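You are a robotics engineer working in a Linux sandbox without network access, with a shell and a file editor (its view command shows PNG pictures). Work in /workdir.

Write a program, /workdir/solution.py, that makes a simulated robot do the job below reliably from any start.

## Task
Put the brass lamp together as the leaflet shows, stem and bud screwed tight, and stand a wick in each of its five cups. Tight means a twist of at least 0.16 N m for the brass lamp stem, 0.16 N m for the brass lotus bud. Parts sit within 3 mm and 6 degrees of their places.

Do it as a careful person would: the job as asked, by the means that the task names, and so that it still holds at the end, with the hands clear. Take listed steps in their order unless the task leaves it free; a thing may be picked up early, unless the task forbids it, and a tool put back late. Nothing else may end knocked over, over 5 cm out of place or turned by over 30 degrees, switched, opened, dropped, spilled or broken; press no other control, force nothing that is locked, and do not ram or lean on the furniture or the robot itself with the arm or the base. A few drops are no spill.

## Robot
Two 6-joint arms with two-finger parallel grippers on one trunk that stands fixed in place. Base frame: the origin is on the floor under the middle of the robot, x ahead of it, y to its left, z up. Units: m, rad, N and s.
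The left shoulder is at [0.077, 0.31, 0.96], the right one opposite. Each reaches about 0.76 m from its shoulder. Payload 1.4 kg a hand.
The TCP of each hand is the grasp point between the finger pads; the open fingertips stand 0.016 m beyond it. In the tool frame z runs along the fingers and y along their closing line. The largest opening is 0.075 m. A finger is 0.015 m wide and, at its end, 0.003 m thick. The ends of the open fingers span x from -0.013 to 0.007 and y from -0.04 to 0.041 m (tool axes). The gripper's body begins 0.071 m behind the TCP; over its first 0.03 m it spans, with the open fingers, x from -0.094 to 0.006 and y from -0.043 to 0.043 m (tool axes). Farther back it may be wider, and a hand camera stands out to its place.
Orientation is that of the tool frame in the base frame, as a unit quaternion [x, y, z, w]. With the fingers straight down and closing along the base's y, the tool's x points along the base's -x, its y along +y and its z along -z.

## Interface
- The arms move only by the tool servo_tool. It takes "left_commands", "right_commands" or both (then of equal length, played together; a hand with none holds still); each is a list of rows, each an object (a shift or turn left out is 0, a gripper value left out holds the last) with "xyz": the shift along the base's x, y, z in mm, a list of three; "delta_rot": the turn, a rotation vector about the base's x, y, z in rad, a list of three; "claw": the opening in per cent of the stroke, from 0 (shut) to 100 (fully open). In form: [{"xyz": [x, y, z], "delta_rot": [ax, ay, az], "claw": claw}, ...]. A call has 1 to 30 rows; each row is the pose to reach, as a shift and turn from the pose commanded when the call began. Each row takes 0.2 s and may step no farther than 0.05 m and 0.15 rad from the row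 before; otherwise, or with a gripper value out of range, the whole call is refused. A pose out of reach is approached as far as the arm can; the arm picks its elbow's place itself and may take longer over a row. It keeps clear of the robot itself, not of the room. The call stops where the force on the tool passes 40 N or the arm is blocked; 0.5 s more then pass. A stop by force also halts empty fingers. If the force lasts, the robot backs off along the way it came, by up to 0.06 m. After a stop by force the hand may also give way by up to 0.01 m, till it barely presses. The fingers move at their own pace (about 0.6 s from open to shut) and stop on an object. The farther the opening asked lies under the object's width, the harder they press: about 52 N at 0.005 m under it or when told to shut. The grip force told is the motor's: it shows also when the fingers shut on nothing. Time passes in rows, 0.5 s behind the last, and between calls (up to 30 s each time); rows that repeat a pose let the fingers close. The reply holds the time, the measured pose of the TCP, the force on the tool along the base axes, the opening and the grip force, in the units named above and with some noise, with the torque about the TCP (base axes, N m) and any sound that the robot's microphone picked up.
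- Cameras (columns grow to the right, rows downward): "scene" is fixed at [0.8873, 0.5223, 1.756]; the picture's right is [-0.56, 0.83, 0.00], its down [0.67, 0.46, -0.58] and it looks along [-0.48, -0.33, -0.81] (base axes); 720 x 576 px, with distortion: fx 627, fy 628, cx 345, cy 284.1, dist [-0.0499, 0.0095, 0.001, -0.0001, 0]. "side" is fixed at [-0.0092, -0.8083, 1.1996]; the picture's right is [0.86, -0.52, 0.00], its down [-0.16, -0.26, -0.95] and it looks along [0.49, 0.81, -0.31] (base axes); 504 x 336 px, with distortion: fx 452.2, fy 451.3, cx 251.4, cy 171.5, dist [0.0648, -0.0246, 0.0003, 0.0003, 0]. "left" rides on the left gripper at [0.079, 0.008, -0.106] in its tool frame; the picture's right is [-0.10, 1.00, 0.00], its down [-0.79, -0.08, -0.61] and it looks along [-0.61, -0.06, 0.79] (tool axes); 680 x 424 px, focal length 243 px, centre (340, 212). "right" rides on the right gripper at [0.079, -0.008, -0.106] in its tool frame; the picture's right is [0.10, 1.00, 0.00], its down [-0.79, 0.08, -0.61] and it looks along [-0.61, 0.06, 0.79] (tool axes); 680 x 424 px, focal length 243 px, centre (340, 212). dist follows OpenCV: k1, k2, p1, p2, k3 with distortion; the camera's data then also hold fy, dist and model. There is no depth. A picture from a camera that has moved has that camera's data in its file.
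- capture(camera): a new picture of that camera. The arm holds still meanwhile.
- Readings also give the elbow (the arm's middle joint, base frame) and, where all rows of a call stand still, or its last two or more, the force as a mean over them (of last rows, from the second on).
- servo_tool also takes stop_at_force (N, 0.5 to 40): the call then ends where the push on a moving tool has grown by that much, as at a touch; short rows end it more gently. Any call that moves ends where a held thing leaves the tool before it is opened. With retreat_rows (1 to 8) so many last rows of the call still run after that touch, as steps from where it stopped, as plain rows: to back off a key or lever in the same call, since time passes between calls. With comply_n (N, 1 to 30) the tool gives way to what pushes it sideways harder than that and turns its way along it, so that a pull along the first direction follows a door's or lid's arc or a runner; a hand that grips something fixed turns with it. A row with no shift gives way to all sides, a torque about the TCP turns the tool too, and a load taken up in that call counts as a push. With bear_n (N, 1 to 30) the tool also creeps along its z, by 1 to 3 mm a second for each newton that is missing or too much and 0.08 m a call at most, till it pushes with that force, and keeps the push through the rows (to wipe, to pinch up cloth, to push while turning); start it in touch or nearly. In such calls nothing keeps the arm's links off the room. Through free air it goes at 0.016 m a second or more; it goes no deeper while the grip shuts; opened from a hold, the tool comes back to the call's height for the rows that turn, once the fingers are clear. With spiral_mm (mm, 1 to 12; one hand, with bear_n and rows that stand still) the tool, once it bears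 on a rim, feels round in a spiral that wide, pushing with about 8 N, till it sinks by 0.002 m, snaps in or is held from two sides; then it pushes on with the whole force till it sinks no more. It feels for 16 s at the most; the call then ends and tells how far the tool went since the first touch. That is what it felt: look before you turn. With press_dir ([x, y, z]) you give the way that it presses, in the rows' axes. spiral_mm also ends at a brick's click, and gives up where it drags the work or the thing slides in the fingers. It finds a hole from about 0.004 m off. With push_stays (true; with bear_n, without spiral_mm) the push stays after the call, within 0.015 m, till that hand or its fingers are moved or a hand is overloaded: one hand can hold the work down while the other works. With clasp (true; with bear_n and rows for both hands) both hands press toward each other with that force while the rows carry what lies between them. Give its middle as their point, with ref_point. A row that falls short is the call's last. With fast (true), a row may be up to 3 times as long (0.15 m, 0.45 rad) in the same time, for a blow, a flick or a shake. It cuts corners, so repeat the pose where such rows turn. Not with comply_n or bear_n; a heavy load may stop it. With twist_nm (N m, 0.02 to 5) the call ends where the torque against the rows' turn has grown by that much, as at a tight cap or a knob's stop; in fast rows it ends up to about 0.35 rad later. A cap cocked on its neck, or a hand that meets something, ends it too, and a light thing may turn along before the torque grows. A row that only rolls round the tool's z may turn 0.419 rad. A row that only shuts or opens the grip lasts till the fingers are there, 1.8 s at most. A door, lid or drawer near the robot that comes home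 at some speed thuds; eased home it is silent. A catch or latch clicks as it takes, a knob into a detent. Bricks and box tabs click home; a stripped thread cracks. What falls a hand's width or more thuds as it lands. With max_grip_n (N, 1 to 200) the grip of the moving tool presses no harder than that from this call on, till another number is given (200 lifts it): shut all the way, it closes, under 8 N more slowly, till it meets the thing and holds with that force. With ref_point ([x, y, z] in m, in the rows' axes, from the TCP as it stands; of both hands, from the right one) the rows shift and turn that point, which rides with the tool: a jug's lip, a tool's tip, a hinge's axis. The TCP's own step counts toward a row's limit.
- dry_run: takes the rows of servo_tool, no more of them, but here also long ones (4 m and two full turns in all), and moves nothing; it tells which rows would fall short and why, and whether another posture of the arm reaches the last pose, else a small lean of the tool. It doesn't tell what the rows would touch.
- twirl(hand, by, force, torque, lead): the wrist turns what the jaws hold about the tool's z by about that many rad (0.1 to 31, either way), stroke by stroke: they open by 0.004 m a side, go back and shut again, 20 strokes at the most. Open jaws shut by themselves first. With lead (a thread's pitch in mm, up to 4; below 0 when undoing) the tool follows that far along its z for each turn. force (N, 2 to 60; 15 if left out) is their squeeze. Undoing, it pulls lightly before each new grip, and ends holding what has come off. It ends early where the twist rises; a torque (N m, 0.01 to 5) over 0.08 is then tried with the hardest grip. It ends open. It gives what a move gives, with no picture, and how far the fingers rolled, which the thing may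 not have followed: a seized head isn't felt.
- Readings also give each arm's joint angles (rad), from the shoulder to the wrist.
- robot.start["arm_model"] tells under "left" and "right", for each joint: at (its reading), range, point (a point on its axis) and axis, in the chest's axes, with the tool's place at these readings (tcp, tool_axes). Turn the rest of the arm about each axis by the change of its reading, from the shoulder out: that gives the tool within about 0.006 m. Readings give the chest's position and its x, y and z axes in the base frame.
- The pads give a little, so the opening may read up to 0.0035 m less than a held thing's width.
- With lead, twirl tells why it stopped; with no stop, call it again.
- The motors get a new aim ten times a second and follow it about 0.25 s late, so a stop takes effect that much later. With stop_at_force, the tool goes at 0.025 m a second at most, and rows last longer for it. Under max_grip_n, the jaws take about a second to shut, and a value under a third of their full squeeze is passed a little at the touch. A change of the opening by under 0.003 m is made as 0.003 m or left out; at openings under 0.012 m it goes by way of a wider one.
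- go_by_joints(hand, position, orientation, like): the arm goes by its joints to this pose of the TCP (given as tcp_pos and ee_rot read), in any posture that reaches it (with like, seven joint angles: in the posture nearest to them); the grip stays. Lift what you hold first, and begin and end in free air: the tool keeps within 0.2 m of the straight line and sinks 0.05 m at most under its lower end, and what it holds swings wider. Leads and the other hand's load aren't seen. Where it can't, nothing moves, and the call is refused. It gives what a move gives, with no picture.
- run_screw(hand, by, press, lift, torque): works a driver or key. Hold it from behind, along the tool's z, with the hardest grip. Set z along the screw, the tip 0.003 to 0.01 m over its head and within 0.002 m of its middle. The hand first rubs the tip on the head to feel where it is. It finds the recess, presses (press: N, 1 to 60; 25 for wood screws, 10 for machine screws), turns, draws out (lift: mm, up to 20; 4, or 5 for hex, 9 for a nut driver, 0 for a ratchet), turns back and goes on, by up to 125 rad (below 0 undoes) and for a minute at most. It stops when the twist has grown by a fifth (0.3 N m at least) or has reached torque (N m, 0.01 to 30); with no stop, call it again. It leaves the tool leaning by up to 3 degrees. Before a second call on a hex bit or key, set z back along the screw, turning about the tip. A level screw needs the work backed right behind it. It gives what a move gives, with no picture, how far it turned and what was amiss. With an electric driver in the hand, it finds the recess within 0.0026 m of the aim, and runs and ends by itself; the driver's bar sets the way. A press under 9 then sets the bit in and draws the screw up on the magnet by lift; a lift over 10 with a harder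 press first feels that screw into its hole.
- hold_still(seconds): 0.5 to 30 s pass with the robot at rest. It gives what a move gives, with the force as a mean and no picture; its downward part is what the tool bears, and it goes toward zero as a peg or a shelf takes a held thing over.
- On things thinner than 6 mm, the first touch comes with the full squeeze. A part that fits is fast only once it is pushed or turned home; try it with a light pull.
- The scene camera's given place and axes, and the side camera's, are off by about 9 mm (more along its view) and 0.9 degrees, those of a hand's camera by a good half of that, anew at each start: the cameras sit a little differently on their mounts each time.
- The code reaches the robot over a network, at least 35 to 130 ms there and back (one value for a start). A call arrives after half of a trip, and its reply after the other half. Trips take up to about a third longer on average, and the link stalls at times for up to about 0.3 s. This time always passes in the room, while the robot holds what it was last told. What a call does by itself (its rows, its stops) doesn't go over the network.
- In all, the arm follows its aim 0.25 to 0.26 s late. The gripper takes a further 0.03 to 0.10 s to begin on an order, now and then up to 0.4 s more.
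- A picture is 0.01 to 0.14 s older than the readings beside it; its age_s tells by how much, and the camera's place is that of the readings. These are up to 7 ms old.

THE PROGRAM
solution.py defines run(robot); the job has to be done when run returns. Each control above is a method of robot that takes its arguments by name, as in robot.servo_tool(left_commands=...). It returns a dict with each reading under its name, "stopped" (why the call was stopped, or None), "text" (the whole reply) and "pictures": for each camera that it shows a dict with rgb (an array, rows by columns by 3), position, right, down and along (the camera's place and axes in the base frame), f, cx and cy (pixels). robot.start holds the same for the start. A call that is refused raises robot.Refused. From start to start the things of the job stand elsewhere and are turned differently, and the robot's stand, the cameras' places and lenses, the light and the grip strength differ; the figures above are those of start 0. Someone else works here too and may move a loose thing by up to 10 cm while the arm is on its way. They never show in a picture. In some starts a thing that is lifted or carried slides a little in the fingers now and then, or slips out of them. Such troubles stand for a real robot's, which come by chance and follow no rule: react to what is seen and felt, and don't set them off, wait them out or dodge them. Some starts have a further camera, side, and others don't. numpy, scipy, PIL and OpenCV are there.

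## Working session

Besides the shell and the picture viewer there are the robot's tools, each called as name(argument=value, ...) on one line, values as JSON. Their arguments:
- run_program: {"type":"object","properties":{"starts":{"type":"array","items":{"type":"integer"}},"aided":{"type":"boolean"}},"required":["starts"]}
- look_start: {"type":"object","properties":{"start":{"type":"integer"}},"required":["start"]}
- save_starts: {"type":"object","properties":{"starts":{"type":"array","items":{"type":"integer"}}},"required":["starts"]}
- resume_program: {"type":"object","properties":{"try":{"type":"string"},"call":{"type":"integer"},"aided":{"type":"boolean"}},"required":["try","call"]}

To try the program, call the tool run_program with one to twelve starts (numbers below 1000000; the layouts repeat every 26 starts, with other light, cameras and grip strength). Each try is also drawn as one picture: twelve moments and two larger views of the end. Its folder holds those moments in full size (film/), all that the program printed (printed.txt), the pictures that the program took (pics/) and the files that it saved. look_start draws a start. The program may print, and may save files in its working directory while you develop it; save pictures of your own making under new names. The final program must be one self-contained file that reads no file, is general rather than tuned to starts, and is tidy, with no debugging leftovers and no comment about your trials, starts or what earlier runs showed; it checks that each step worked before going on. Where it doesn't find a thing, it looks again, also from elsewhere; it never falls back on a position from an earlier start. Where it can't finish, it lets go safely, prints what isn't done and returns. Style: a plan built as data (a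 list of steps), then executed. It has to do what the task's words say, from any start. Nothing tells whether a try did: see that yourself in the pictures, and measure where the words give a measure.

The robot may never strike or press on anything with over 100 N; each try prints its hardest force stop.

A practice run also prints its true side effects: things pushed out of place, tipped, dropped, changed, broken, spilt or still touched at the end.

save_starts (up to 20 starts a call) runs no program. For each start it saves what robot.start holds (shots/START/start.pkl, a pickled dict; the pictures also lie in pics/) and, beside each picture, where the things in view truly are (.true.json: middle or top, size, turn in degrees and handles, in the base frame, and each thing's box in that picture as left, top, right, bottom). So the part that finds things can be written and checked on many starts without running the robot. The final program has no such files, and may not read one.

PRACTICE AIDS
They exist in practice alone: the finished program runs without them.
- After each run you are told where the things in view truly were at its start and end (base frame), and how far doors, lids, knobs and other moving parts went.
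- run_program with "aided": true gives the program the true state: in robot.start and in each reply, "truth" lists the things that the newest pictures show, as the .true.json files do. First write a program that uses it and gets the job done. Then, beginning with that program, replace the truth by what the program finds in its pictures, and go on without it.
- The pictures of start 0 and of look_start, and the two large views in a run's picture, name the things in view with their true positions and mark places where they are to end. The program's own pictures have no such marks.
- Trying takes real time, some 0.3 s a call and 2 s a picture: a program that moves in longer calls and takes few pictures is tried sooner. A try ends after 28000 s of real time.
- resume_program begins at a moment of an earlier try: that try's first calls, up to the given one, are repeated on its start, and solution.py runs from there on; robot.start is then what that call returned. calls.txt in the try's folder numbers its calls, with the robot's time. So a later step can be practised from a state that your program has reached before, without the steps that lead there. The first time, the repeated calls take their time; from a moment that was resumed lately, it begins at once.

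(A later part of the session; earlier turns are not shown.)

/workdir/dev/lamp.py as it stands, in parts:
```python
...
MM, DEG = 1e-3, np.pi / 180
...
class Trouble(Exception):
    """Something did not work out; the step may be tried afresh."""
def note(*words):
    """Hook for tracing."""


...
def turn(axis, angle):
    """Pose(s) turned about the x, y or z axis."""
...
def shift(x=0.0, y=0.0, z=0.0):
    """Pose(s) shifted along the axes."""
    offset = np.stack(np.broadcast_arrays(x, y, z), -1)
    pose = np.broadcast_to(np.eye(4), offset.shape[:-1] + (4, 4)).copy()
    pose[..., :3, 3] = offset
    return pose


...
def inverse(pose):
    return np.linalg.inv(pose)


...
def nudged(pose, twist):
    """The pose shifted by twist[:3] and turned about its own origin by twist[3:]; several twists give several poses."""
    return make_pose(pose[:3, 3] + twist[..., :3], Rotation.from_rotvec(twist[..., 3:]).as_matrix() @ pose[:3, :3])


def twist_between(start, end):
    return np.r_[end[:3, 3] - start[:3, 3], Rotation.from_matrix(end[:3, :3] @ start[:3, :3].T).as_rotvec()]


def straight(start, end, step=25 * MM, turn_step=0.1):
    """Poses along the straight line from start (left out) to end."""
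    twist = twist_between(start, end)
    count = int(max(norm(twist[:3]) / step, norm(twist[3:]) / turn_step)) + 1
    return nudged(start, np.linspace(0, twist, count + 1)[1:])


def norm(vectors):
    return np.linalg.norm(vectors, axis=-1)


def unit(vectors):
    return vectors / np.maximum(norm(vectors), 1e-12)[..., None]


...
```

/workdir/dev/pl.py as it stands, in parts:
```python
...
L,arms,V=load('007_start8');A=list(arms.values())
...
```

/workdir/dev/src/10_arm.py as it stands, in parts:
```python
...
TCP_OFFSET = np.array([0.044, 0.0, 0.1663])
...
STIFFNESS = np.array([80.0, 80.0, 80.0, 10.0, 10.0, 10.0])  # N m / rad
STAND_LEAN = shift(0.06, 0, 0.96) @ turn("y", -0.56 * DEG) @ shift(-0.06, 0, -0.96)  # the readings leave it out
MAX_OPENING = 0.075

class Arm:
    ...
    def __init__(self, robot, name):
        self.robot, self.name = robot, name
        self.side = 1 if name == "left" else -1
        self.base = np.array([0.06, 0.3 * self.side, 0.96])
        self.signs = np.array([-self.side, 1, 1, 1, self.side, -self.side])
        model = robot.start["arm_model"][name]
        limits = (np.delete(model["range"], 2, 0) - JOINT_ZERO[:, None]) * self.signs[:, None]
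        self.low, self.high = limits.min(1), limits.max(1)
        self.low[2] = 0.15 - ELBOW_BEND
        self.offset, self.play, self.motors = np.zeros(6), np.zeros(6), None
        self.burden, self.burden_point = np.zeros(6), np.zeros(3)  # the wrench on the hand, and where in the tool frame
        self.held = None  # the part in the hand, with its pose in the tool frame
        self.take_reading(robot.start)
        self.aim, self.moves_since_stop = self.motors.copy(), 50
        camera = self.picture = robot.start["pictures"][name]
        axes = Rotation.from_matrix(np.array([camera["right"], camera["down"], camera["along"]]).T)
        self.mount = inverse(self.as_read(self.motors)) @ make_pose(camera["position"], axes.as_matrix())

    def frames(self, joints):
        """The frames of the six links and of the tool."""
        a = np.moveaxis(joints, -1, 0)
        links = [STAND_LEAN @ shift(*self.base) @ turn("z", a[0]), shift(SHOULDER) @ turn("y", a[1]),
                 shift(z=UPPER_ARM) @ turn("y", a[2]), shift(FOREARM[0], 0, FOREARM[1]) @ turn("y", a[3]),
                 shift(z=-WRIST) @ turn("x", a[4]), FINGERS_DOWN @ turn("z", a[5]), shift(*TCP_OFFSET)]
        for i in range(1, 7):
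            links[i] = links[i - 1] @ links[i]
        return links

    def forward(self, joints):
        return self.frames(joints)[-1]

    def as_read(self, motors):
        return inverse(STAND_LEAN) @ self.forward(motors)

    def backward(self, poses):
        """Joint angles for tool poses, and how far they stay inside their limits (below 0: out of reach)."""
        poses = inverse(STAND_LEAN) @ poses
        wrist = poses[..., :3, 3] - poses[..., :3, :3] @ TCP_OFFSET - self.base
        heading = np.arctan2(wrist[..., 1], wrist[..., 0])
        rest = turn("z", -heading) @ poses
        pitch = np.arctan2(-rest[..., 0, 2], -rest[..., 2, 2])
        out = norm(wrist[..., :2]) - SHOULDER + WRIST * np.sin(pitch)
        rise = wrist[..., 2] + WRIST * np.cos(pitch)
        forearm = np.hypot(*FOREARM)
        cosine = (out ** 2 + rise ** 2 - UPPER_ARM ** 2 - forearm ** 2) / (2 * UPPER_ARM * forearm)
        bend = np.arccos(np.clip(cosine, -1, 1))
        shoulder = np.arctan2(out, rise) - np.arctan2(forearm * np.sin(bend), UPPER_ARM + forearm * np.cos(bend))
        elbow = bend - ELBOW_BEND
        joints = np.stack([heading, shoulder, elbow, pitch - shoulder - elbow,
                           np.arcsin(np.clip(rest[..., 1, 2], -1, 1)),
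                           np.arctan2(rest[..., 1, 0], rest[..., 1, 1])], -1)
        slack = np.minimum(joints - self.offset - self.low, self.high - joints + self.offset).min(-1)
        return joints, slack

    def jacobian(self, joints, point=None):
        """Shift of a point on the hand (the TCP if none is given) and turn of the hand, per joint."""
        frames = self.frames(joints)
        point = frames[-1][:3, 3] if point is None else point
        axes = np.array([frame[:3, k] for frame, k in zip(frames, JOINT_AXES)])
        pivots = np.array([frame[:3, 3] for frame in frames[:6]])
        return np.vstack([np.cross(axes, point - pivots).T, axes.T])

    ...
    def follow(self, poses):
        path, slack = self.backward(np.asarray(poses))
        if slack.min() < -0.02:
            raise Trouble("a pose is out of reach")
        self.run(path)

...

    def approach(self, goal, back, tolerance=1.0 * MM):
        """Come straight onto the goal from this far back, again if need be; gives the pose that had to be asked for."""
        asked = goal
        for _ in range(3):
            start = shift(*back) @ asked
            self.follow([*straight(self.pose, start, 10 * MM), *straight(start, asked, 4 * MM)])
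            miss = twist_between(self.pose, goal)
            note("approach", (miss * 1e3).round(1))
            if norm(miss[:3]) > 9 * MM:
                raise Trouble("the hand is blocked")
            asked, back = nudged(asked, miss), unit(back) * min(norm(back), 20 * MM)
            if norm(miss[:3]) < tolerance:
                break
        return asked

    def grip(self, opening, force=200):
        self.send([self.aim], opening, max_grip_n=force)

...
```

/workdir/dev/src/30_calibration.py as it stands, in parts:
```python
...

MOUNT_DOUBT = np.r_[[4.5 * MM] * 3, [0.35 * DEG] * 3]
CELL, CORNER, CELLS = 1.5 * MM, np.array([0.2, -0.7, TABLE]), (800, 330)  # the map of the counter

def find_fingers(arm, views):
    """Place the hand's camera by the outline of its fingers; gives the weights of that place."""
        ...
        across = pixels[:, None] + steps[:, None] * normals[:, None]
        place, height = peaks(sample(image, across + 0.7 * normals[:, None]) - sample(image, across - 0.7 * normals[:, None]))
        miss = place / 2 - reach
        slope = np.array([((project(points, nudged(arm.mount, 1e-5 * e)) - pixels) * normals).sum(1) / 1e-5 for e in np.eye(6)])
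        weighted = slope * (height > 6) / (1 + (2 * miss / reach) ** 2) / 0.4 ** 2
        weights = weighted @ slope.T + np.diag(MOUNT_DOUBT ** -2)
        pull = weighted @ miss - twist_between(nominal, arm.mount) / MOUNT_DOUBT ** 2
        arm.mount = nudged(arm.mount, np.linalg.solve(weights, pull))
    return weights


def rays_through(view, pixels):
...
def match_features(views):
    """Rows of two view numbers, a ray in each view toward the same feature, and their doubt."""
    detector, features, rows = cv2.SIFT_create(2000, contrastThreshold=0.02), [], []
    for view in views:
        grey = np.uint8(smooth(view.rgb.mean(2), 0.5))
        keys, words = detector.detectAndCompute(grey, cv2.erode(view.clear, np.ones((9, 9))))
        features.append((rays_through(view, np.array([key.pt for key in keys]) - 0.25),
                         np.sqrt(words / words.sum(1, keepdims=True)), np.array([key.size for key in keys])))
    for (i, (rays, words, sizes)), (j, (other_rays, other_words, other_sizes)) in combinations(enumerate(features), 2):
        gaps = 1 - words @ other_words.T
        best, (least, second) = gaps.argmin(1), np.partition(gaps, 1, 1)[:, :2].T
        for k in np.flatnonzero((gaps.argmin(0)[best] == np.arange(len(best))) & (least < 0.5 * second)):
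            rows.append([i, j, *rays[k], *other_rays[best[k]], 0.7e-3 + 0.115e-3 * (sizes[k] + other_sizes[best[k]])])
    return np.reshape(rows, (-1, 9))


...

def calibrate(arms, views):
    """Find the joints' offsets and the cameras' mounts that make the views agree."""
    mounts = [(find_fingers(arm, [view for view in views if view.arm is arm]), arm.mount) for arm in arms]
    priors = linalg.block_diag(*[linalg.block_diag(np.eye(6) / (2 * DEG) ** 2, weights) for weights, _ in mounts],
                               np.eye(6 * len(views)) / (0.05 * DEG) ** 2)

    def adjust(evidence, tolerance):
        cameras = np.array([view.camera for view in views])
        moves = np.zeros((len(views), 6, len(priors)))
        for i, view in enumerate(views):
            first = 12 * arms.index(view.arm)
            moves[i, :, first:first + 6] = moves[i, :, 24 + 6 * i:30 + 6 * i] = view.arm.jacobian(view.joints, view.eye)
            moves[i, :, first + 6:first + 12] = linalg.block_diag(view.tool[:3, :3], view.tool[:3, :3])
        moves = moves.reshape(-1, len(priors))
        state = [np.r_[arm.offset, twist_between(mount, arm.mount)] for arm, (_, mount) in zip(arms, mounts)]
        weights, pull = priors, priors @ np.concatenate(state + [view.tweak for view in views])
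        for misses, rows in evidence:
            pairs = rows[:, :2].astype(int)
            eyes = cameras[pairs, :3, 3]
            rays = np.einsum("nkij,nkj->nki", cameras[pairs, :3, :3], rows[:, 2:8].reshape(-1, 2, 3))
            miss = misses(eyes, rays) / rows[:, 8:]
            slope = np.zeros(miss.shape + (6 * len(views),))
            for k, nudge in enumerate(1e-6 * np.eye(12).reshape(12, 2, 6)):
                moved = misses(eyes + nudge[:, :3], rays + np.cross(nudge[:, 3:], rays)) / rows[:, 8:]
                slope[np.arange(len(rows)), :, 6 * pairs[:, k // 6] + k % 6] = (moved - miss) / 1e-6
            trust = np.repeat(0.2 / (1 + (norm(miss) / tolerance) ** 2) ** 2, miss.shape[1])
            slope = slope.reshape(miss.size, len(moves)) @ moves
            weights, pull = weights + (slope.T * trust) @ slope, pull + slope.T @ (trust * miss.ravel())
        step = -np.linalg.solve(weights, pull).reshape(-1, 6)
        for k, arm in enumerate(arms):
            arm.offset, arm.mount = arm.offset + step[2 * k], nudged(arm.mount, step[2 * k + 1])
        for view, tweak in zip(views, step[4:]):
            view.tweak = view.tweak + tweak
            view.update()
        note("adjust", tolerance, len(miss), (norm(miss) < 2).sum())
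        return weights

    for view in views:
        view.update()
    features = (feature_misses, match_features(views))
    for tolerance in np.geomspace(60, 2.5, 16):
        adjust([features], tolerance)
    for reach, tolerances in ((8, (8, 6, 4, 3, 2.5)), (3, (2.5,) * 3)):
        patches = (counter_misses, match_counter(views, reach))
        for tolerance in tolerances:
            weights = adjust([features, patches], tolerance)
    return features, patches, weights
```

```bash
cd /workdir && grep peck runs/022_start9/out.txt | cut -c1-220; for s in 0 4 6 7 12; do echo "== $s"; grep -E "STEP|peck|seated|stud|approach" runs/019_start$s/out.txt | awk '/STEP/{print;next} /approach/{last=$0;next} {print}' | grep -v "wick\|look the\|find the\|screw the\|draw" | cut -c1-110 | head -34; done
```

```text
[5] peck 10 0 [-2.4 -0.7 -1. ] [ 1.8 -0.5 -6.1] [ 1.6  0.3 -8.4] [([0.492, 0.089, 0.874], 10)] [([0.5, 0.096, 0.873], 0)]
[10] peck 10 1.5 [-1.5  0.6 -1. ] [ 1.   0.4 -6.3] [ 1.6  1.4 -8.3] [([0.492, 0.089, 0.874], 10)] [([0.5, 0.096, 0.873], 0)]
[15] peck 10 -1.5 [-1.8 -2.8 -0.6] [ 4.6 -2.7  0.4] [ 5.6 -1.8 -0.8] [([0.497, 0.088, 0.882], 11)] [([0.504, 0.095, 0.882], 1)]
[20] peck 10 2.5 [-2.7  2.4 -1.6] [ 2.3  2.2 -6.2] [ 1.5  3.  -8.3] [([0.493, 0.089, 0.874], 9)] [([0.5, 0.096, 0.873], 0)]
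[25] peck 10 -2.5 [-2.8 -4.  -0.5] [ 4.1 -3.4  0.2] [ 5.3 -2.7 -1.1] [([0.497, 0.087, 0.882], 11)] [([0.505, 0.094, 0.882], 2)]
[30] peck 10 0.7 [-2.4  0.3 -1.1] [ 3.5  0.7 -0.6] [ 3.4  2.4 -5.8] [([0.493, 0.088, 0.88], 9)] [([0.5, 0.095, 0.876], 1)]
[35] peck 10 3.3 [-1.5  3.  -0.6] [4.4 3.  0.2] [ 5.1  4.6 -1.3] [([0.491, 0.091, 0.882], 12)] [([0.499, 0.098, 0.882], 3)]
[40] peck 6 0 [-2.9 -1.2 -1. ] [-0.5 -0.6 -6.5] [ 1.9 -0.1 -7.9] [([0.493, 0.09, 0.875], 8)] [([0.498, 0.095, 0.874], 1)]
[45] peck 6 1.5 [-3.   0.3 -1.4] [-1.   0.5 -6.5] [-0.2  1.4 -7.9] [([0.493, 0.09, 0.875], 8)] [([0.497, 0.094, 0.874], 2)]
[50] peck 6 -1.5 [-2.6 -3.1 -1.1] [ 2.6 -1.3 -1.1] [ 3.  -1.  -2.3] [([0.495, 0.09, 0.881], 6)] [([0.499, 0.094, 0.881], 1)]
[55] peck 6 2.5 [-2.2  2.6 -1.7] [ 0.2  2.1 -6.9] [ 3.4  2.8 -8.7] [([0.494, 0.09, 0.875], 7)] [([0.499, 0.096, 0.873], 0)]
[60] peck 6 -2.5 [-1.2 -3.8 -0.2] [ 4.7 -3.5  0.3] [ 4.9 -3.  -0.5] [([0.499, 0.089, 0.882], 9)] [([0.504, 0.093, 0.882], 3)]
[65] peck 6 0.7 [-2.3  0.  -0.7] [ 4.3 -0.1 -0. ] [ 5.3  0.5 -1. ] [([0.499, 0.09, 0.882], 9)] [([0.504, 0.095, 0.882], 3)]
[70] peck 6 3.3 [-2.8  2.4 -1.5] [-0.4  2.4 -6.7] [ 2.7  2.7 -8.3] [([0.493, 0.091, 0.875], 7)] [([0.498, 0.096, 0.873], 0)]
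[75] peck 14 0 [-3.  -0.9 -0.5] [ 4.1 -0.7  1.3] [ 4.9  0.2 -0.5] [([0.492, 0.085, 0.882], 16)] [([0.503, 0.095, 0.882], 2)]
[80] peck 14 1.5 [-2.7 -0.2 -0.9] [ 0.8  0.6 -5.8] [ 0.9  2.6 -6.9] [([0.488, 0.085, 0.874], 14)] [([0.498, 0.095, 0.875], 1)]
[85] peck 14 -1.5 [-2.2 -2.8 -0.2] [ 5.7 -3.1  1.9] [ 5.3 -1.4 -0.4] [([0.494, 0.085, 0.882], 17)] [([0.504, 0.094, 0.882], 3)]
[90] peck 14 2.5 [-3.2  0.9 -0.6] [ 0.6  2.1 -5.2] [ 2.5  3.  -6.1] [([0.487, 0.085, 0.874], 15)] [([0.499, 0.094, 0.876], 1)]
[95] peck 14 -2.5 [-2.3 -3.3  0.3] [ 4.9 -3.5  2.1] [ 4.9 -2.3 -0.2] [([0.494, 0.084, 0.882], 18)] [([0.504, 0.093, 0.882], 4)]
[100] peck 14 0.7 [-2.4 -0.4  0.3] [5.6 0.1 2.3] [ 4.4  0.9 -0.6] [([0.493, 0.086, 0.882], 18)] [([0.503, 0.095, 0.882], 4)]
[105] peck 14 3.3 [-3.8  1.7 -1.8] [ 0.1  2.3 -4.8] [ 1.5  3.8 -5.3] [([0.487, 0.085, 0.874], 15)] [([0.498, 0.094, 0.876], 1)]
== 0
[36] STEP put the dish on the foot t=None
[57] stud [ 0.1  0.  -0.1 -0.1 -8.   0.3] 0.76
[61] peck [0. 0.] [ -0.4   0.1 -14.2] [-0.3  0.4  0.3]
[62] seated [ 1.2 -0.2 -0.6] [-0.2  0.5  1.7]
[68] STEP stand the stem on the foot t=None
[88] stud [ 0.1  0.2 -0.4 11.6 -4.3  5.9] 0.79
[92] peck [-3.9  4.6] [ 2.7  8.6 -0. ] [1.  1.5 0.2]
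[93] peck [0. 0.] [ 6.1  5.  -0.2] [1.1 1.6 0.3]
[94] peck [-1.  -0.5] [6.9 5.4 0.2] [4.2 4.  1.1]
[95] peck [1.5 0.5] [ 7.8  5.5 -0.8] [-0.1  1.3 -0.2]
[96] peck [-0.5  2. ] [ 5.9  7.7 -0.9] [1.1 0.7 0.5]
[97] peck [ 1. -2.] [ 9.3  4.6 -0.6] [1.3 1.8 0. ]
[98] peck [-2.5  0.5] [ 1.   2.2 -8.5] [-1.2 -0.9  0.1]
[98] seated [1.  2.2 3.5] [-1.2 -0.9  0.1]
[251] STEP put the ring on the stem t=421.2
[269] stud [-0.4 -0.3  0.1 -2.7  0.5  0.2] 0.86
[272] peck [0. 0.] [ 7.9 -2.3 -1.2] [0.2 0.7 3.8]
[273] peck [-1.  -0.5] [ 0.6 -1.  -2.4] [-2.5 -0.5  9.4]
[274] peck [0.5 1.5] [ 8.2 -0.9 -1.4] [-0.5 -0.4  4.6]
[275] peck [-2.   1.5] [ -1.5   1.2 -12.2] [-0.6 -0.7  0.6]
[276] seated [ 0.3  0.7 -0.1] [-0.3  0.4  3.3]
[282] STEP stand the bud on the stem t=None
[328] stud [-0.3 -0.1 -0.4 -2.6  6.1  1. ] 0.78
[332] peck [-3.8  4.6] [-0.5  6.5 -2. ] [-0.3 -0.4  1.1]
[333] peck [0. 0.] [ 3.2  2.4 -1.9] [-0.3  1.   1.1]
[334] peck [-1.  -0.5] [ 2.5  1.6 -2.1] [0.2 0.5 0.8]
[335] peck [ 1.5 -1. ] [ 4.   1.1 -2.1] [-0.3  0.7  1.7]
[336] peck [-0.5  2. ] [ 2.   4.7 -1.8] [0.6 0.5 2.5]
[337] peck [-0.5 -2.5] [ 2.7  0.  -1.9] [-0.5  0.9  1.8]
[338] peck [-2.5  0.5] [-0.7  1.3 -5.6] [-0.3 -0.8  2. ]
[338] seated [-0.7  1.3  6.4] [-0.3 -0.8  2. ]
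== 4
[36] STEP put the dish on the foot t=None
[72] stud [-0.  -0.   0.1  2.5  3.2  0.6] 0.85
[74] peck [0. 0.] [ 1.7 -0.4 -1.7] [-0.5  0.6  9.1]
[75] peck [-1.5  0. ] [ -1.2   0.3 -12.9] [-0.1 -0.2 -0.5]
[76] seated [-1.1  0.3 -1. ] [-1.1  0.3  3.3]
[82] STEP stand the stem on the foot t=None
[103] stud [ 0.1 -0.2  0.4  5.8  2.   3.9] 0.78
[106] peck [-5.2  3. ] [ 1.3 11.1 -0.6] [3.1 6.7 0.5]
[107] peck [0. 0.] [ 3.5  4.2 -4.2] [-1.3 -1.9 -2.7]
[107] seated [3.5 4.2 7.8] [-1.3 -1.9 -2.7]
[209] STEP put the ring on the stem t=421.8
[227] stud [ 0.5  0.2  0.4 -1.2 -1.1  0.1] 0.84
[231] peck [0. 0.] [ -0.2   1.3 -14.8] [ 0.  -0.8  0. ]
[232] seated [1.2 1.  0.6] [-3.   0.6  4.8]
[238] STEP stand the bud on the stem t=None
== 6
[36] STEP put the dish on the foot t=None
[71] stud [-0.  -0.   0.   7.3 -2.1 -0.8] 0.87
[75] peck [0. 0.] [ -0.2  -0.5 -12.7] [ 0.1 -0.7  0.2]
[76] seated [ 0.4 -0.6 -1.5] [ 0.2 -0.7  0.3]
[82] STEP stand the stem on the foot t=None
[103] stud [-0.9 -0.3 -0.2  2.2  6.6 -1.6] 0.79
[107] peck [-4.6  3.9] [1.1 8.5 3.8] [2.6 3.3 0.3]
[108] peck [0. 0.] [3.7 3.8 3.5] [1.1 1.1 0.9]
[109] peck [-1.  -0.5] [3.4 5.4 3.6] [1.7 1.9 0.4]
[110] peck [1.5 0.5] [3.3 3.  3.7] [0.3 0.5 1.2]
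[111] peck [-0.5  2. ] [2.7 5.6 3.2] [1.5 2.2 0.8]
[112] peck [ 1. -2.] [5.5 3.  2.3] [ 1.5  1.  -1.6]
[113] peck [-2.5  0.5] [2.2 4.7 0.3] [ 2.3  1.4 -1.1]
[113] seated [ 2.2  4.7 12.3] [ 2.3  1.4 -1.1]
[236] STEP put the ring on the stem t=423.4
[270] stud [-0.3 -0.1  0.1  0.1  3.8 -0.3] 0.85
[274] peck [0. 0.] [ -0.   -1.7 -12. ] [-0.4 -0.1  0.1]
[275] seated [ 0.5 -1.5 -1. ] [-1.3 -0.9  3.2]
[281] STEP stand the bud on the stem t=None
[308] stud [-0.4 -0.  -0.  -5.7  6.6  0.5] 0.68
[311] peck [-4.6  3.8] [-3.2  5.9 -1.5] [ 0.2 -0.1  1.9]
[312] peck [0. 0.] [ 2.   1.5 -1.6] [-0.2  1.   0.9]
[313] peck [-1.  -0.5] [ 0.7  0.7 -1.5] [-0.6 -0.3  2. ]
[314] peck [ 1.  -1.5] [ 1.8 -0.6 -5. ] [-0.5  0.   1.3]
[314] seated [ 1.8 -0.6  7. ] [-0.5  0.   1.3]
== 7
[41] STEP put the dish on the foot t=None
[60] stud [ 0.   0.  -0.  -0.6  0.4 -0.3] 0.92
[64] peck [0. 0.] [  1.   -0.1 -10.4] [ 0.   0.5 -0.3]
[65] seated [0.9 0.1 0.2] [ 1.7 -0.5  2.5]
[71] STEP stand the stem on the foot t=None
[112] stud [-0.3 -0.1 -0.3  6.3 10.3 -1.5] 0.77
[116] peck [-4.6  3.9] [ 0.4  8.8 -0.2] [-2.5 -3.1  0.3]
[117] peck [0. 0.] [4.1 5.8 0.5] [2.1 3.8 0.1]
[118] peck [-1.  -0.5] [5.5 6.8 0. ] [ 0.4  2.5 -0.1]
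[119] peck [1.5 0.5] [ 5.3  6.1 -0.3] [-0.1  1.3  0.1]
[120] peck [-0.5  2. ] [ 2.5  7.3 -0.4] [-0.1 -1.2  0.8]
[121] peck [ 1. -2.] [ 4.3  3.  -1.1] [0.4 0.4 0.4]
[122] peck [-2.5  0.5] [-0.1  3.8 -5.8] [ 0.7  0.9 -1.1]
[122] seated [-0.1  3.8  6.2] [ 0.7  0.9 -1.1]
[233] STEP put the ring on the stem t=463.7
[251] stud [-0.1 -0.2  0.1 -2.  -1.6  0.1] 0.89
[255] peck [0. 0.] [  0.2  -0.3 -13. ] [ 0.7 -0.2  0.3]
[256] seated [0.7 0.4 0.3] [ 0.3 -0.9  6.3]
[262] STEP stand the bud on the stem t=None
[299] stud [ 0.2  1.1 -0.2  2.   4.9 -1. ] 0.81
[303] peck [-4.6  3.9] [-1.7  4.5 -1.1] [-0.5 -1.   2.2]
[304] peck [0. 0.] [ 2.3  0.2 -4.3] [0.3 0.7 1.4]
[304] seated [2.3 0.2 7.7] [0.3 0.7 1.4]
== 12
[36] STEP put the dish on the foot t=None
[56] stud [-0.1 -0.  -0.  -5.6 -1.4 -0.3] 0.83
[60] peck [0. 0.] [  0.2  -0.1 -10.6] [ 0.8 -0.9  0.2]
[61] seated [ 1.8 -0.7 -0.8] [ 0.   0.1 -0.6]
[67] STEP stand the stem on the foot t=None
[87] stud [ 0.1  0.4 -0.2 -4.2 -0.3  2.3] 0.51
[91] peck [-3.9  4.6] [ 1.6  7.6 -0.9] [-1.5 -1.  -0.2]
[92] peck [0. 0.] [ 6.3  5.  -1. ] [0.6 0.2 1.3]
[93] peck [-1.  -0.5] [ 3.9  3.4 -0.9] [ 0.3 -0.2  0.1]
[94] peck [1.5 0.5] [ 6.5  5.4 -1.3] [ 0.3 -0.2 -0.5]
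[95] peck [-0.5  2. ] [ 6.3  6.5 -1.3] [0.3 0.3 0.3]
[96] peck [ 1. -2.] [ 6.2  2.8 -1.5] [-0.5 -0.3 -0.1]
[97] peck [-2.5  0.5] [ 3.9  4.5 -1. ] [ 0.1 -0.1  1. ]
[98] peck [-1.5 -2. ] [ 3.8  1.6 -1.1] [ 0.  -0.1  0.3]
[99] peck [ 2.5 -1. ] [ 8.3  3.6 -1.7] [-0.4  0.   0.5]
[100] peck [1.  2.5] [ 4.   4.5 -8.5] [-2.9 -3.3  1.3]
[100] seated [4.  4.5 3.5] [-2.9 -3.3  1.3]
[285] STEP put the ring on the stem t=445.4
[342] stud [-0.1  0.1 -0.1 -3.6  0.7 -2.2] 0.63
[346] peck [0. 0.] [  0.4  -1.3 -12.9] [-0.1  0.2  0.5]
[347] seated [ 1.1 -0.8  0.2] [ 0.  -0.4  3.1]
[353] STEP stand the bud on the stem t=None
```

```bash
cd /workdir/dev && cp -r src src_bak4 && python - <<'EOF'
import re
def sub(f,a,b,n=1):
    s=open('src/'+f).read();assert s.count(a)>=1,(f,a);open('src/'+f,'w').write(s.replace(a,b) if n==0 else s.replace(a,b,n))
# arm: calibratable stand
sub('10_arm.py','''STAND_LEAN = shift(0.06, 0, 0.96) @ turn("y", -0.56 * DEG) @ shift(-0.06, 0, -0.96)  # the readings leave it out
''','''STAND_LEAN = turn("y", -0.65 * DEG)  # the readings leave it out
''')
sub('10_arm.py','''        self.signs = np''','''        self.stand = shift(*self.base) @ STAND_LEAN
        self.signs = np''')
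sub('10_arm.py','STAND_LEAN @ shift(*self.base) @ turn("z", a[0])','self.stand @ turn("z", a[0])')
sub('10_arm.py','return inverse(STAND_LEAN) @ self.forward(motors)','return shift(*self.base) @ inverse(self.stand) @ self.forward(motors)')
sub('10_arm.py','poses = inverse(STAND_LEAN) @ poses','poses = inverse(self.stand) @ poses')
sub('10_arm.py','@ TCP_OFFSET - self.base','@ TCP_OFFSET')
s=open('src/10_arm.py').read()
a=s.index('    def approach(');b=s.index('    def grip(')
s=s[:a]+'''    def approach(self, goal, back):
        """Come straight onto the goal from this far back, again if need be; gives the pose that had to be asked for."""
        asked, way = goal, unit(back)
        for _ in range(3):
            start = shift(*back) @ asked
            self.follow([*straight(self.pose, start, 10 * MM), *straight(start, asked, 4 * MM)])
            miss = twist_between(self.pose, goal)
            note("approach", (miss * 1e3).round(1))
            if norm(miss[:3]) > 9 * MM:
                raise Trouble("the hand is blocked")
            miss[:3] -= way * (way @ miss[:3]) / 2  # along the way, friction makes the stop partly a matter of chance
            asked, back = nudged(asked, miss), way * 24 * MM
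            if norm(miss[:3]) < 0.9 * MM:
                break
        return asked

'''+s[b:]
open('src/10_arm.py','w').write(s)
# calibration
sub('30_calibration.py','''MOUNT_DOUBT = np.r_[[4.5 * MM] * 3, [0.35 * DEG] * 3]
''','''OFFSET_DOUBT = np.r_[[0.4 * DEG] * 3, [2.5 * DEG] * 3]
STAND_DOUBT = np.r_[12 * MM, 4 * MM, 2 * MM, 0.15 * DEG, 0.15 * DEG, 0.01 * DEG]
MOUNT_DOUBT = np.r_[[4.5 * MM] * 3, [0.35 * DEG] * 3]
''')
s=open('src/30_calibration.py').read()
a=s.index('def calibrate(');b=s.index('        for misses, rows in evidence:')
s=s[:a]+'''def calibrate(arms, views):
    """Find the joints' offsets, the arms' stands and the cameras' mounts that make the views agree."""
    priors = linalg.block_diag(*[linalg.block_diag(np.diag(np.r_[OFFSET_DOUBT, STAND_DOUBT] ** -2),
                                                   find_fingers(arm, [view for view in views if view.arm is arm])) for arm in arms],
                               np.eye(6 * len(views)) / (0.05 * DEG) ** 2)
    before = [copy(arm) for arm in arms]

    def adjust(evidence, tolerance):
        cameras = np.array([view.camera for view in views])
        moves = np.zeros((len(views), 6, len(priors) // 6, 6))  # how each camera moves with each six of the unknowns
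        for i, view in enumerate(views):
            first = 3 * arms.index(view.arm)
            moves[i, :, first] = moves[i, :, 6 + i] = view.arm.jacobian(view.joints, view.eye)
            moves[i, :, first + 1] = np.eye(6)
            moves[i, :3, first + 1, 3:] = np.cross(view.eye - view.arm.base, np.eye(3))
            moves[i, :, first + 2] = linalg.block_diag(view.tool[:3, :3], view.tool[:3, :3])
        moves = moves.reshape(-1, len(priors))
        state = [np.r_[arm.offset, twist_between(old.stand, arm.stand), twist_between(old.mount, arm.mount)] for arm, old in zip(arms, before)]
        weights, pull = priors, priors @ np.concatenate(state + [view.tweak for view in views])
'''+s[b:]
s=s.replace('''            arm.offset, arm.mount = arm.offset + step[2 * k], nudged(arm.mount, step[2 * k + 1])
        for view, tweak in zip(views, step[4:]):''','''            arm.offset, arm.stand, arm.mount = arm.offset + step[3 * k], nudged(arm.stand, step[3 * k + 1]), nudged(arm.mount, step[3 * k + 2])
        for view, tweak in zip(views, step[6:]):''')
s=s.replace('''        return weights

    for view in views:''','''
    for view in views:''').replace("            weights = adjust([features, patches], tolerance)\n    return features, patches, weights\n","            adjust([features, patches], tolerance)\n")
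open('src/30_calibration.py','w').write(s)
EOF
python -c "
import numpy as np
r=np.array([1.,2,3]);w=np.array([.3,.1,.7]);print(np.cross(r,np.eye(3))@w,np.cross(w,r))"
cat det.py; cat vs_truth.py | head -30; cat cal2.py | head -30; cat fake.py
```

```text
[-1.1 -0.2  0.5] [-1.1 -0.2  0.5]
from off import *
def one(run):
    L,arms,V=loadc(run);V=V[:17];log=[];lamp.note=lambda *w:log.append(' '.join(map(str,w)));t=time.time()
    B=find_board(V);S=Scene(B,find_mat(V,B));ts=[time.time()-t]
    for sh,n in((FOOT,1),(DISH,1),(RING,1),(STEM,1),(BUD,1),(WICK,5)):
        t=time.time();S.parts+=search(sh,V,S.places_for(sh,B[:3,3]+(0,.04,0),np.array([.18,.36])),S,n);ts.append(time.time()-t)
    T=true_parts(num(run));pairs=[(p,min([q for q in T if q.shape is p.shape],key=lambda q:norm(q.middle-p.middle))) for p in S.parts]
    use=[(p,q) for p,q in pairs if p.shape is not RING and norm(p.middle-q.middle)<.04]
    A=np.array([p.middle for p,q in use]);Bq=np.array([q.middle for p,q in use]);a,b=A[:,0]+1j*A[:,1],Bq[:,0]+1j*Bq[:,1];r=((b-b.mean())*(a-a.mean()).conj()).sum();r/=abs(r)
    f=lambda m:(m[0]+1j*m[1]-a.mean())*r+b.mean()
    o='%s t%s yaw %.1f shift %s board %s %.1f n=%d\n   '%(run[9:],np.round(ts),np.angle(r)/DEG,((A-Bq).mean(0)*1e3).round(0),np.round(f(B[:2,3]),3),(np.arctan2(B[1,0],B[0,0])+np.angle(r))/DEG,len(S.parts))
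    res=[]
    for p,q in pairs:
        e=f(p.middle)-(q.middle[0]+1j*q.middle[1]);o+=' %s%.2f(%.0f,%.0f,%.0f;%.0f)'%(p.shape.name[0],p.match,e.real*1e3,e.imag*1e3,(p.middle-q.middle)[2]*1e3,np.arccos(min(1,p.pose[:3,2]@q.pose[:3,2]))/DEG)
    pickle.dump([(p.shape.name,p.pose,p.match) for p in S.parts]+[('board',B,0)],open(f'det_{run}.pkl','wb'))
    return o,log
if __name__=='__main__':
    from multiprocessing import Pool
    runs=[r for r in RUNS if len(sys.argv)<2 or str(num(r)) in sys.argv[1:]]
    for o,log in Pool(2).map(one,runs):
        print(o)
        if len(runs)<3: print('\n'.join(log))
from off import *
def one(run):
    L,arms,V=loadc(run);V=V[:17];P=true_parts(num(run));out=[];ims=[]
    for p in P:
        if p.tilt>.01: continue
        c0=p.middle.copy()
        vs=[v for v in V if v.shows(v.project(c0)) and norm(v.eye-c0)<.45]
        if p.shape is RING:
            tr=[Part(RING,p.pose@turn('z',a*DEG)) for a in(0,18,36,54)]
            for q in tr: fit_outline(q,vs,[.01,.01,.01,.002,.002,.2],reaches=(6,4,2))
            p.pose=max(tr,key=lambda q:q.match).pose
        fit_outline(p,vs,[.01,.01,.01,.002,.002,.2],reaches=(8,6,4,3,2,2))
        out.append((p.shape.name,c0,(p.middle-c0)/MM if p.shape is not RING else np.full(3,np.nan),p.match))
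        if p.shape.brass: ims.append(draw(p,min(vs,key=lambda v:norm(v.eye-c0)/(visible_outline(p,v)[3]+.01)),size=330))
    return out,ims
if __name__=='__main__':
    from multiprocessing import Pool
    R=Pool(2).map(one,RUNS)
    for run,(o,_) in zip(RUNS,R): print(run[9:],' '.join('%s%s%.1f'%(n[0],e.round(1),m) for n,c,e,m in o if n in('foot','dish','stem')),'wicks',np.median([e for n,c,e,m in o if n=='wick'],0).round(1),np.round([m for n,c,e,m in o if n=='wick'],1))
    for k in('foot','dish','stem','wick'):
        E=np.array([e for o,_ in R for n,c,e,m in o if n==k]);print(k,np.median(E,0),E.std(0))
    save('a',tile(R[0][1]+R[12][1]+R[4][1],4))
from off import *
def one(run):
    L,arms,V=load(run);V=V[:17];nom={h:a.mount.copy() for h,a in arms.items()};log=[];lamp.note=lambda *w:log.append(w)
    t=time.time();F,M,W=calibrate(list(arms.values()),V);sd=np.sqrt(np.diag(np.linalg.inv(W)))
    o='%s %.0fs %s %s %s'%(run[9:],time.time()-t,log[15][2:],log[20][2:],log[-1][2:])
    o=o.replace('np.int64','')
    for k,(h,a) in enumerate(arms.items()):
        m=twist_between(nom[h],a.mount);o+='\n    %s %s %s sd %s %s'%((a.offset/DEG).round(2),(m[:3]/MM).round(1),(m[3:]/DEG).round(2),(sd[12*k+2:12*k+4]/DEG).round(2),(sd[12*k+6:12*k+9]/MM).round(1))
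    pickle.dump(({h:(a.offset,a.mount) for h,a in arms.items()},[v.tweak for v in V],M[1],F[1]),open(f'/workdir/dev/cal_{run}.pkl','wb'))
    return o
if __name__=='__main__':
    from multiprocessing import Pool
    for o in Pool(2).map(one,sys.argv[1:] or RUNS): print(o)
# logic test: kinematic robot, oracle vision.  fake.py [layouts]
from pl import *
import traceback
def play(n,verbose=False,setup=None):
    rng=np.random.default_rng(n);W=scene_of(n,rng);L,arms,V=load('007_start8');log=[];st=dict(t=0.,pics=0,hand=None,turn=0,plan=0)
    lamp.note=lambda *w:log.append(' '.join(map(str,w)))
    lamp.print=lambda *w:log.append('PRINT '+' '.join(map(str,w)))
    if setup: setup(W)
    job=Job.__new__(Job);rob=arms['left'].robot
    for h in('left','right'): rob.start['pictures'][h]=dict(rob.start['pictures'][h],rgb=np.zeros((424,680,3),np.uint8))
    Job.__init__(job,rob)
    def setj(a,q):
        for _ in range(4): a.motors=a.motors+q-a.joints
        a.aim=a.motors.copy()
    def run(a,path,opening=None):
        if not len(path): return
        st['t']+=.2*len(path)+.8;before=a.pose;setj(a,path[-1])
        if opening is not None: a.width=opening
        a.moment=np.zeros(3)
        if st['hand'] and st['hand'][0] is a:
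            p=st['hand'][1];p.pose=a.pose@st['hand'][2]
            if not a.held: st['turn']+=abs(twist_between(before,a.pose)[5]);a.moment[2]=.4*(st['turn']>THREADS.get(p.shape,0))
    def grip(a,opening,force=200):
        st['t']+=1.5
        if opening==0:
            p=min(W.parts,key=lambda p:p.distance(a.pose[None,:3,3]+a.pose[None,:3,2]*.008)[0]+.1*norm(p.middle-a.pose[:3,3]));st['hand']=(a,p,inverse(a.pose)@p.pose);a.width=p.shape.width if a.width<.06 else p.shape.height
        else:
            if st['hand'] and st['hand'][0] is a:
                p=st['hand'][1];foot=W.parts[[q.shape for q in W.parts].index(FOOT)]
                if p.shape is not WICK and norm((p.pose-foot.pose)[:2,3])<.01: p.pose=shift(*foot.pose[:2,3],TABLE+SEATS[p.shape]+LEAD*max(THREADS.get(p.shape,0)-st['turn'],0))@make_pose((0,0,0),p.pose[:3,:3])
                st['hand']=None
            a.width=opening
    def look(a):
        st['t']+=.3;st['pics']+=1;v=View(a,a.picture);v.id=st['pics'];return v
    def fit(part,views,doubt,others=(),reaches=None):
        sh=FOOT if part.shape.name=='lamp' else part.shape
        q=min([p for p in W.parts if p.shape is sh],key=lambda p:norm(p.pose[:3,3]-part.pose[:3,3]))
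        d=norm(q.pose[:3,3]-part.pose[:3,3]);part.match=.9*(d<.012)
        if d<.012:
            if sh is RING and abs((twist_between(part.pose,q.pose)[5]+.628)%1.2566-.628)>.15: part.match=.3
            part.pose=shift(*(q.pose[:3,3]-part.pose[:3,3]+rng.normal(0,.0003,3)))@part.pose
    def survey(j):
        j.scene=Scene(W.board.pose,W.mat);j.scene.parts=[Part(p.shape,p.pose.copy(),.9) for p in W.parts if p.shape not in HIDE];st['t']+=50
        setj(j.arms[0],j.arms[0].backward(tool_pose(.22,.36,1,0,.1))[0]);setj(j.arms[1],j.arms[1].backward(tool_pose(*SURVEY['right'][-1]))[0])
    def search(shape,views,places,scene,wanted):
        return [Part(shape,p.pose.copy(),.9) for p in W.parts if p.shape is shape and norm(places-transform(p.pose,shape.core*UP)).min()<.005 and all(norm(q.middle-p.middle)>.01 for q in scene.parts)][:wanted]
    Arm.run,Arm.grip,Arm.look=run,grip,look;Arm.trim=lambda a,x:None;Arm.bear=lambda a,x,o=None:o and grip(a,o)
    lamp.fit_outline,lamp.search,lamp.colour_share=fit,search,lambda *a:1.
    t=time.time();ok=True
    for title,act,*args in PLAN:
        log.append('STEP '+title+' t=%.0f'%st['t']);st['turn']=0
        try: ok=carry_out(job,title,survey if act is Job.survey else act,*args)
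        except Exception: log.append(traceback.format_exc());ok=False;print(log[-1])
        if not ok: break
    o='%2d %s sim %.0f pics %d cpu %.0f relays %d'%(n,'ok' if ok else 'FAIL '+title,st['t'],st['pics'],time.time()-t,sum('relay' in l for l in log))+''.join('\n      '+l for l in dict.fromkeys(log) if l.startswith('PRINT'))
    open('/tmp/fake%d.txt'%n,'w').write('\n'.join(log));return o
HIDE=[SH[k] for k in os.environ.get('HIDE','').split()]
if __name__=='__main__':
    from multiprocessing import Pool
    for o in Pool(2).imap(play,[int(a) for a in sys.argv[1:]] or range(26)): print(o,flush=True)
```

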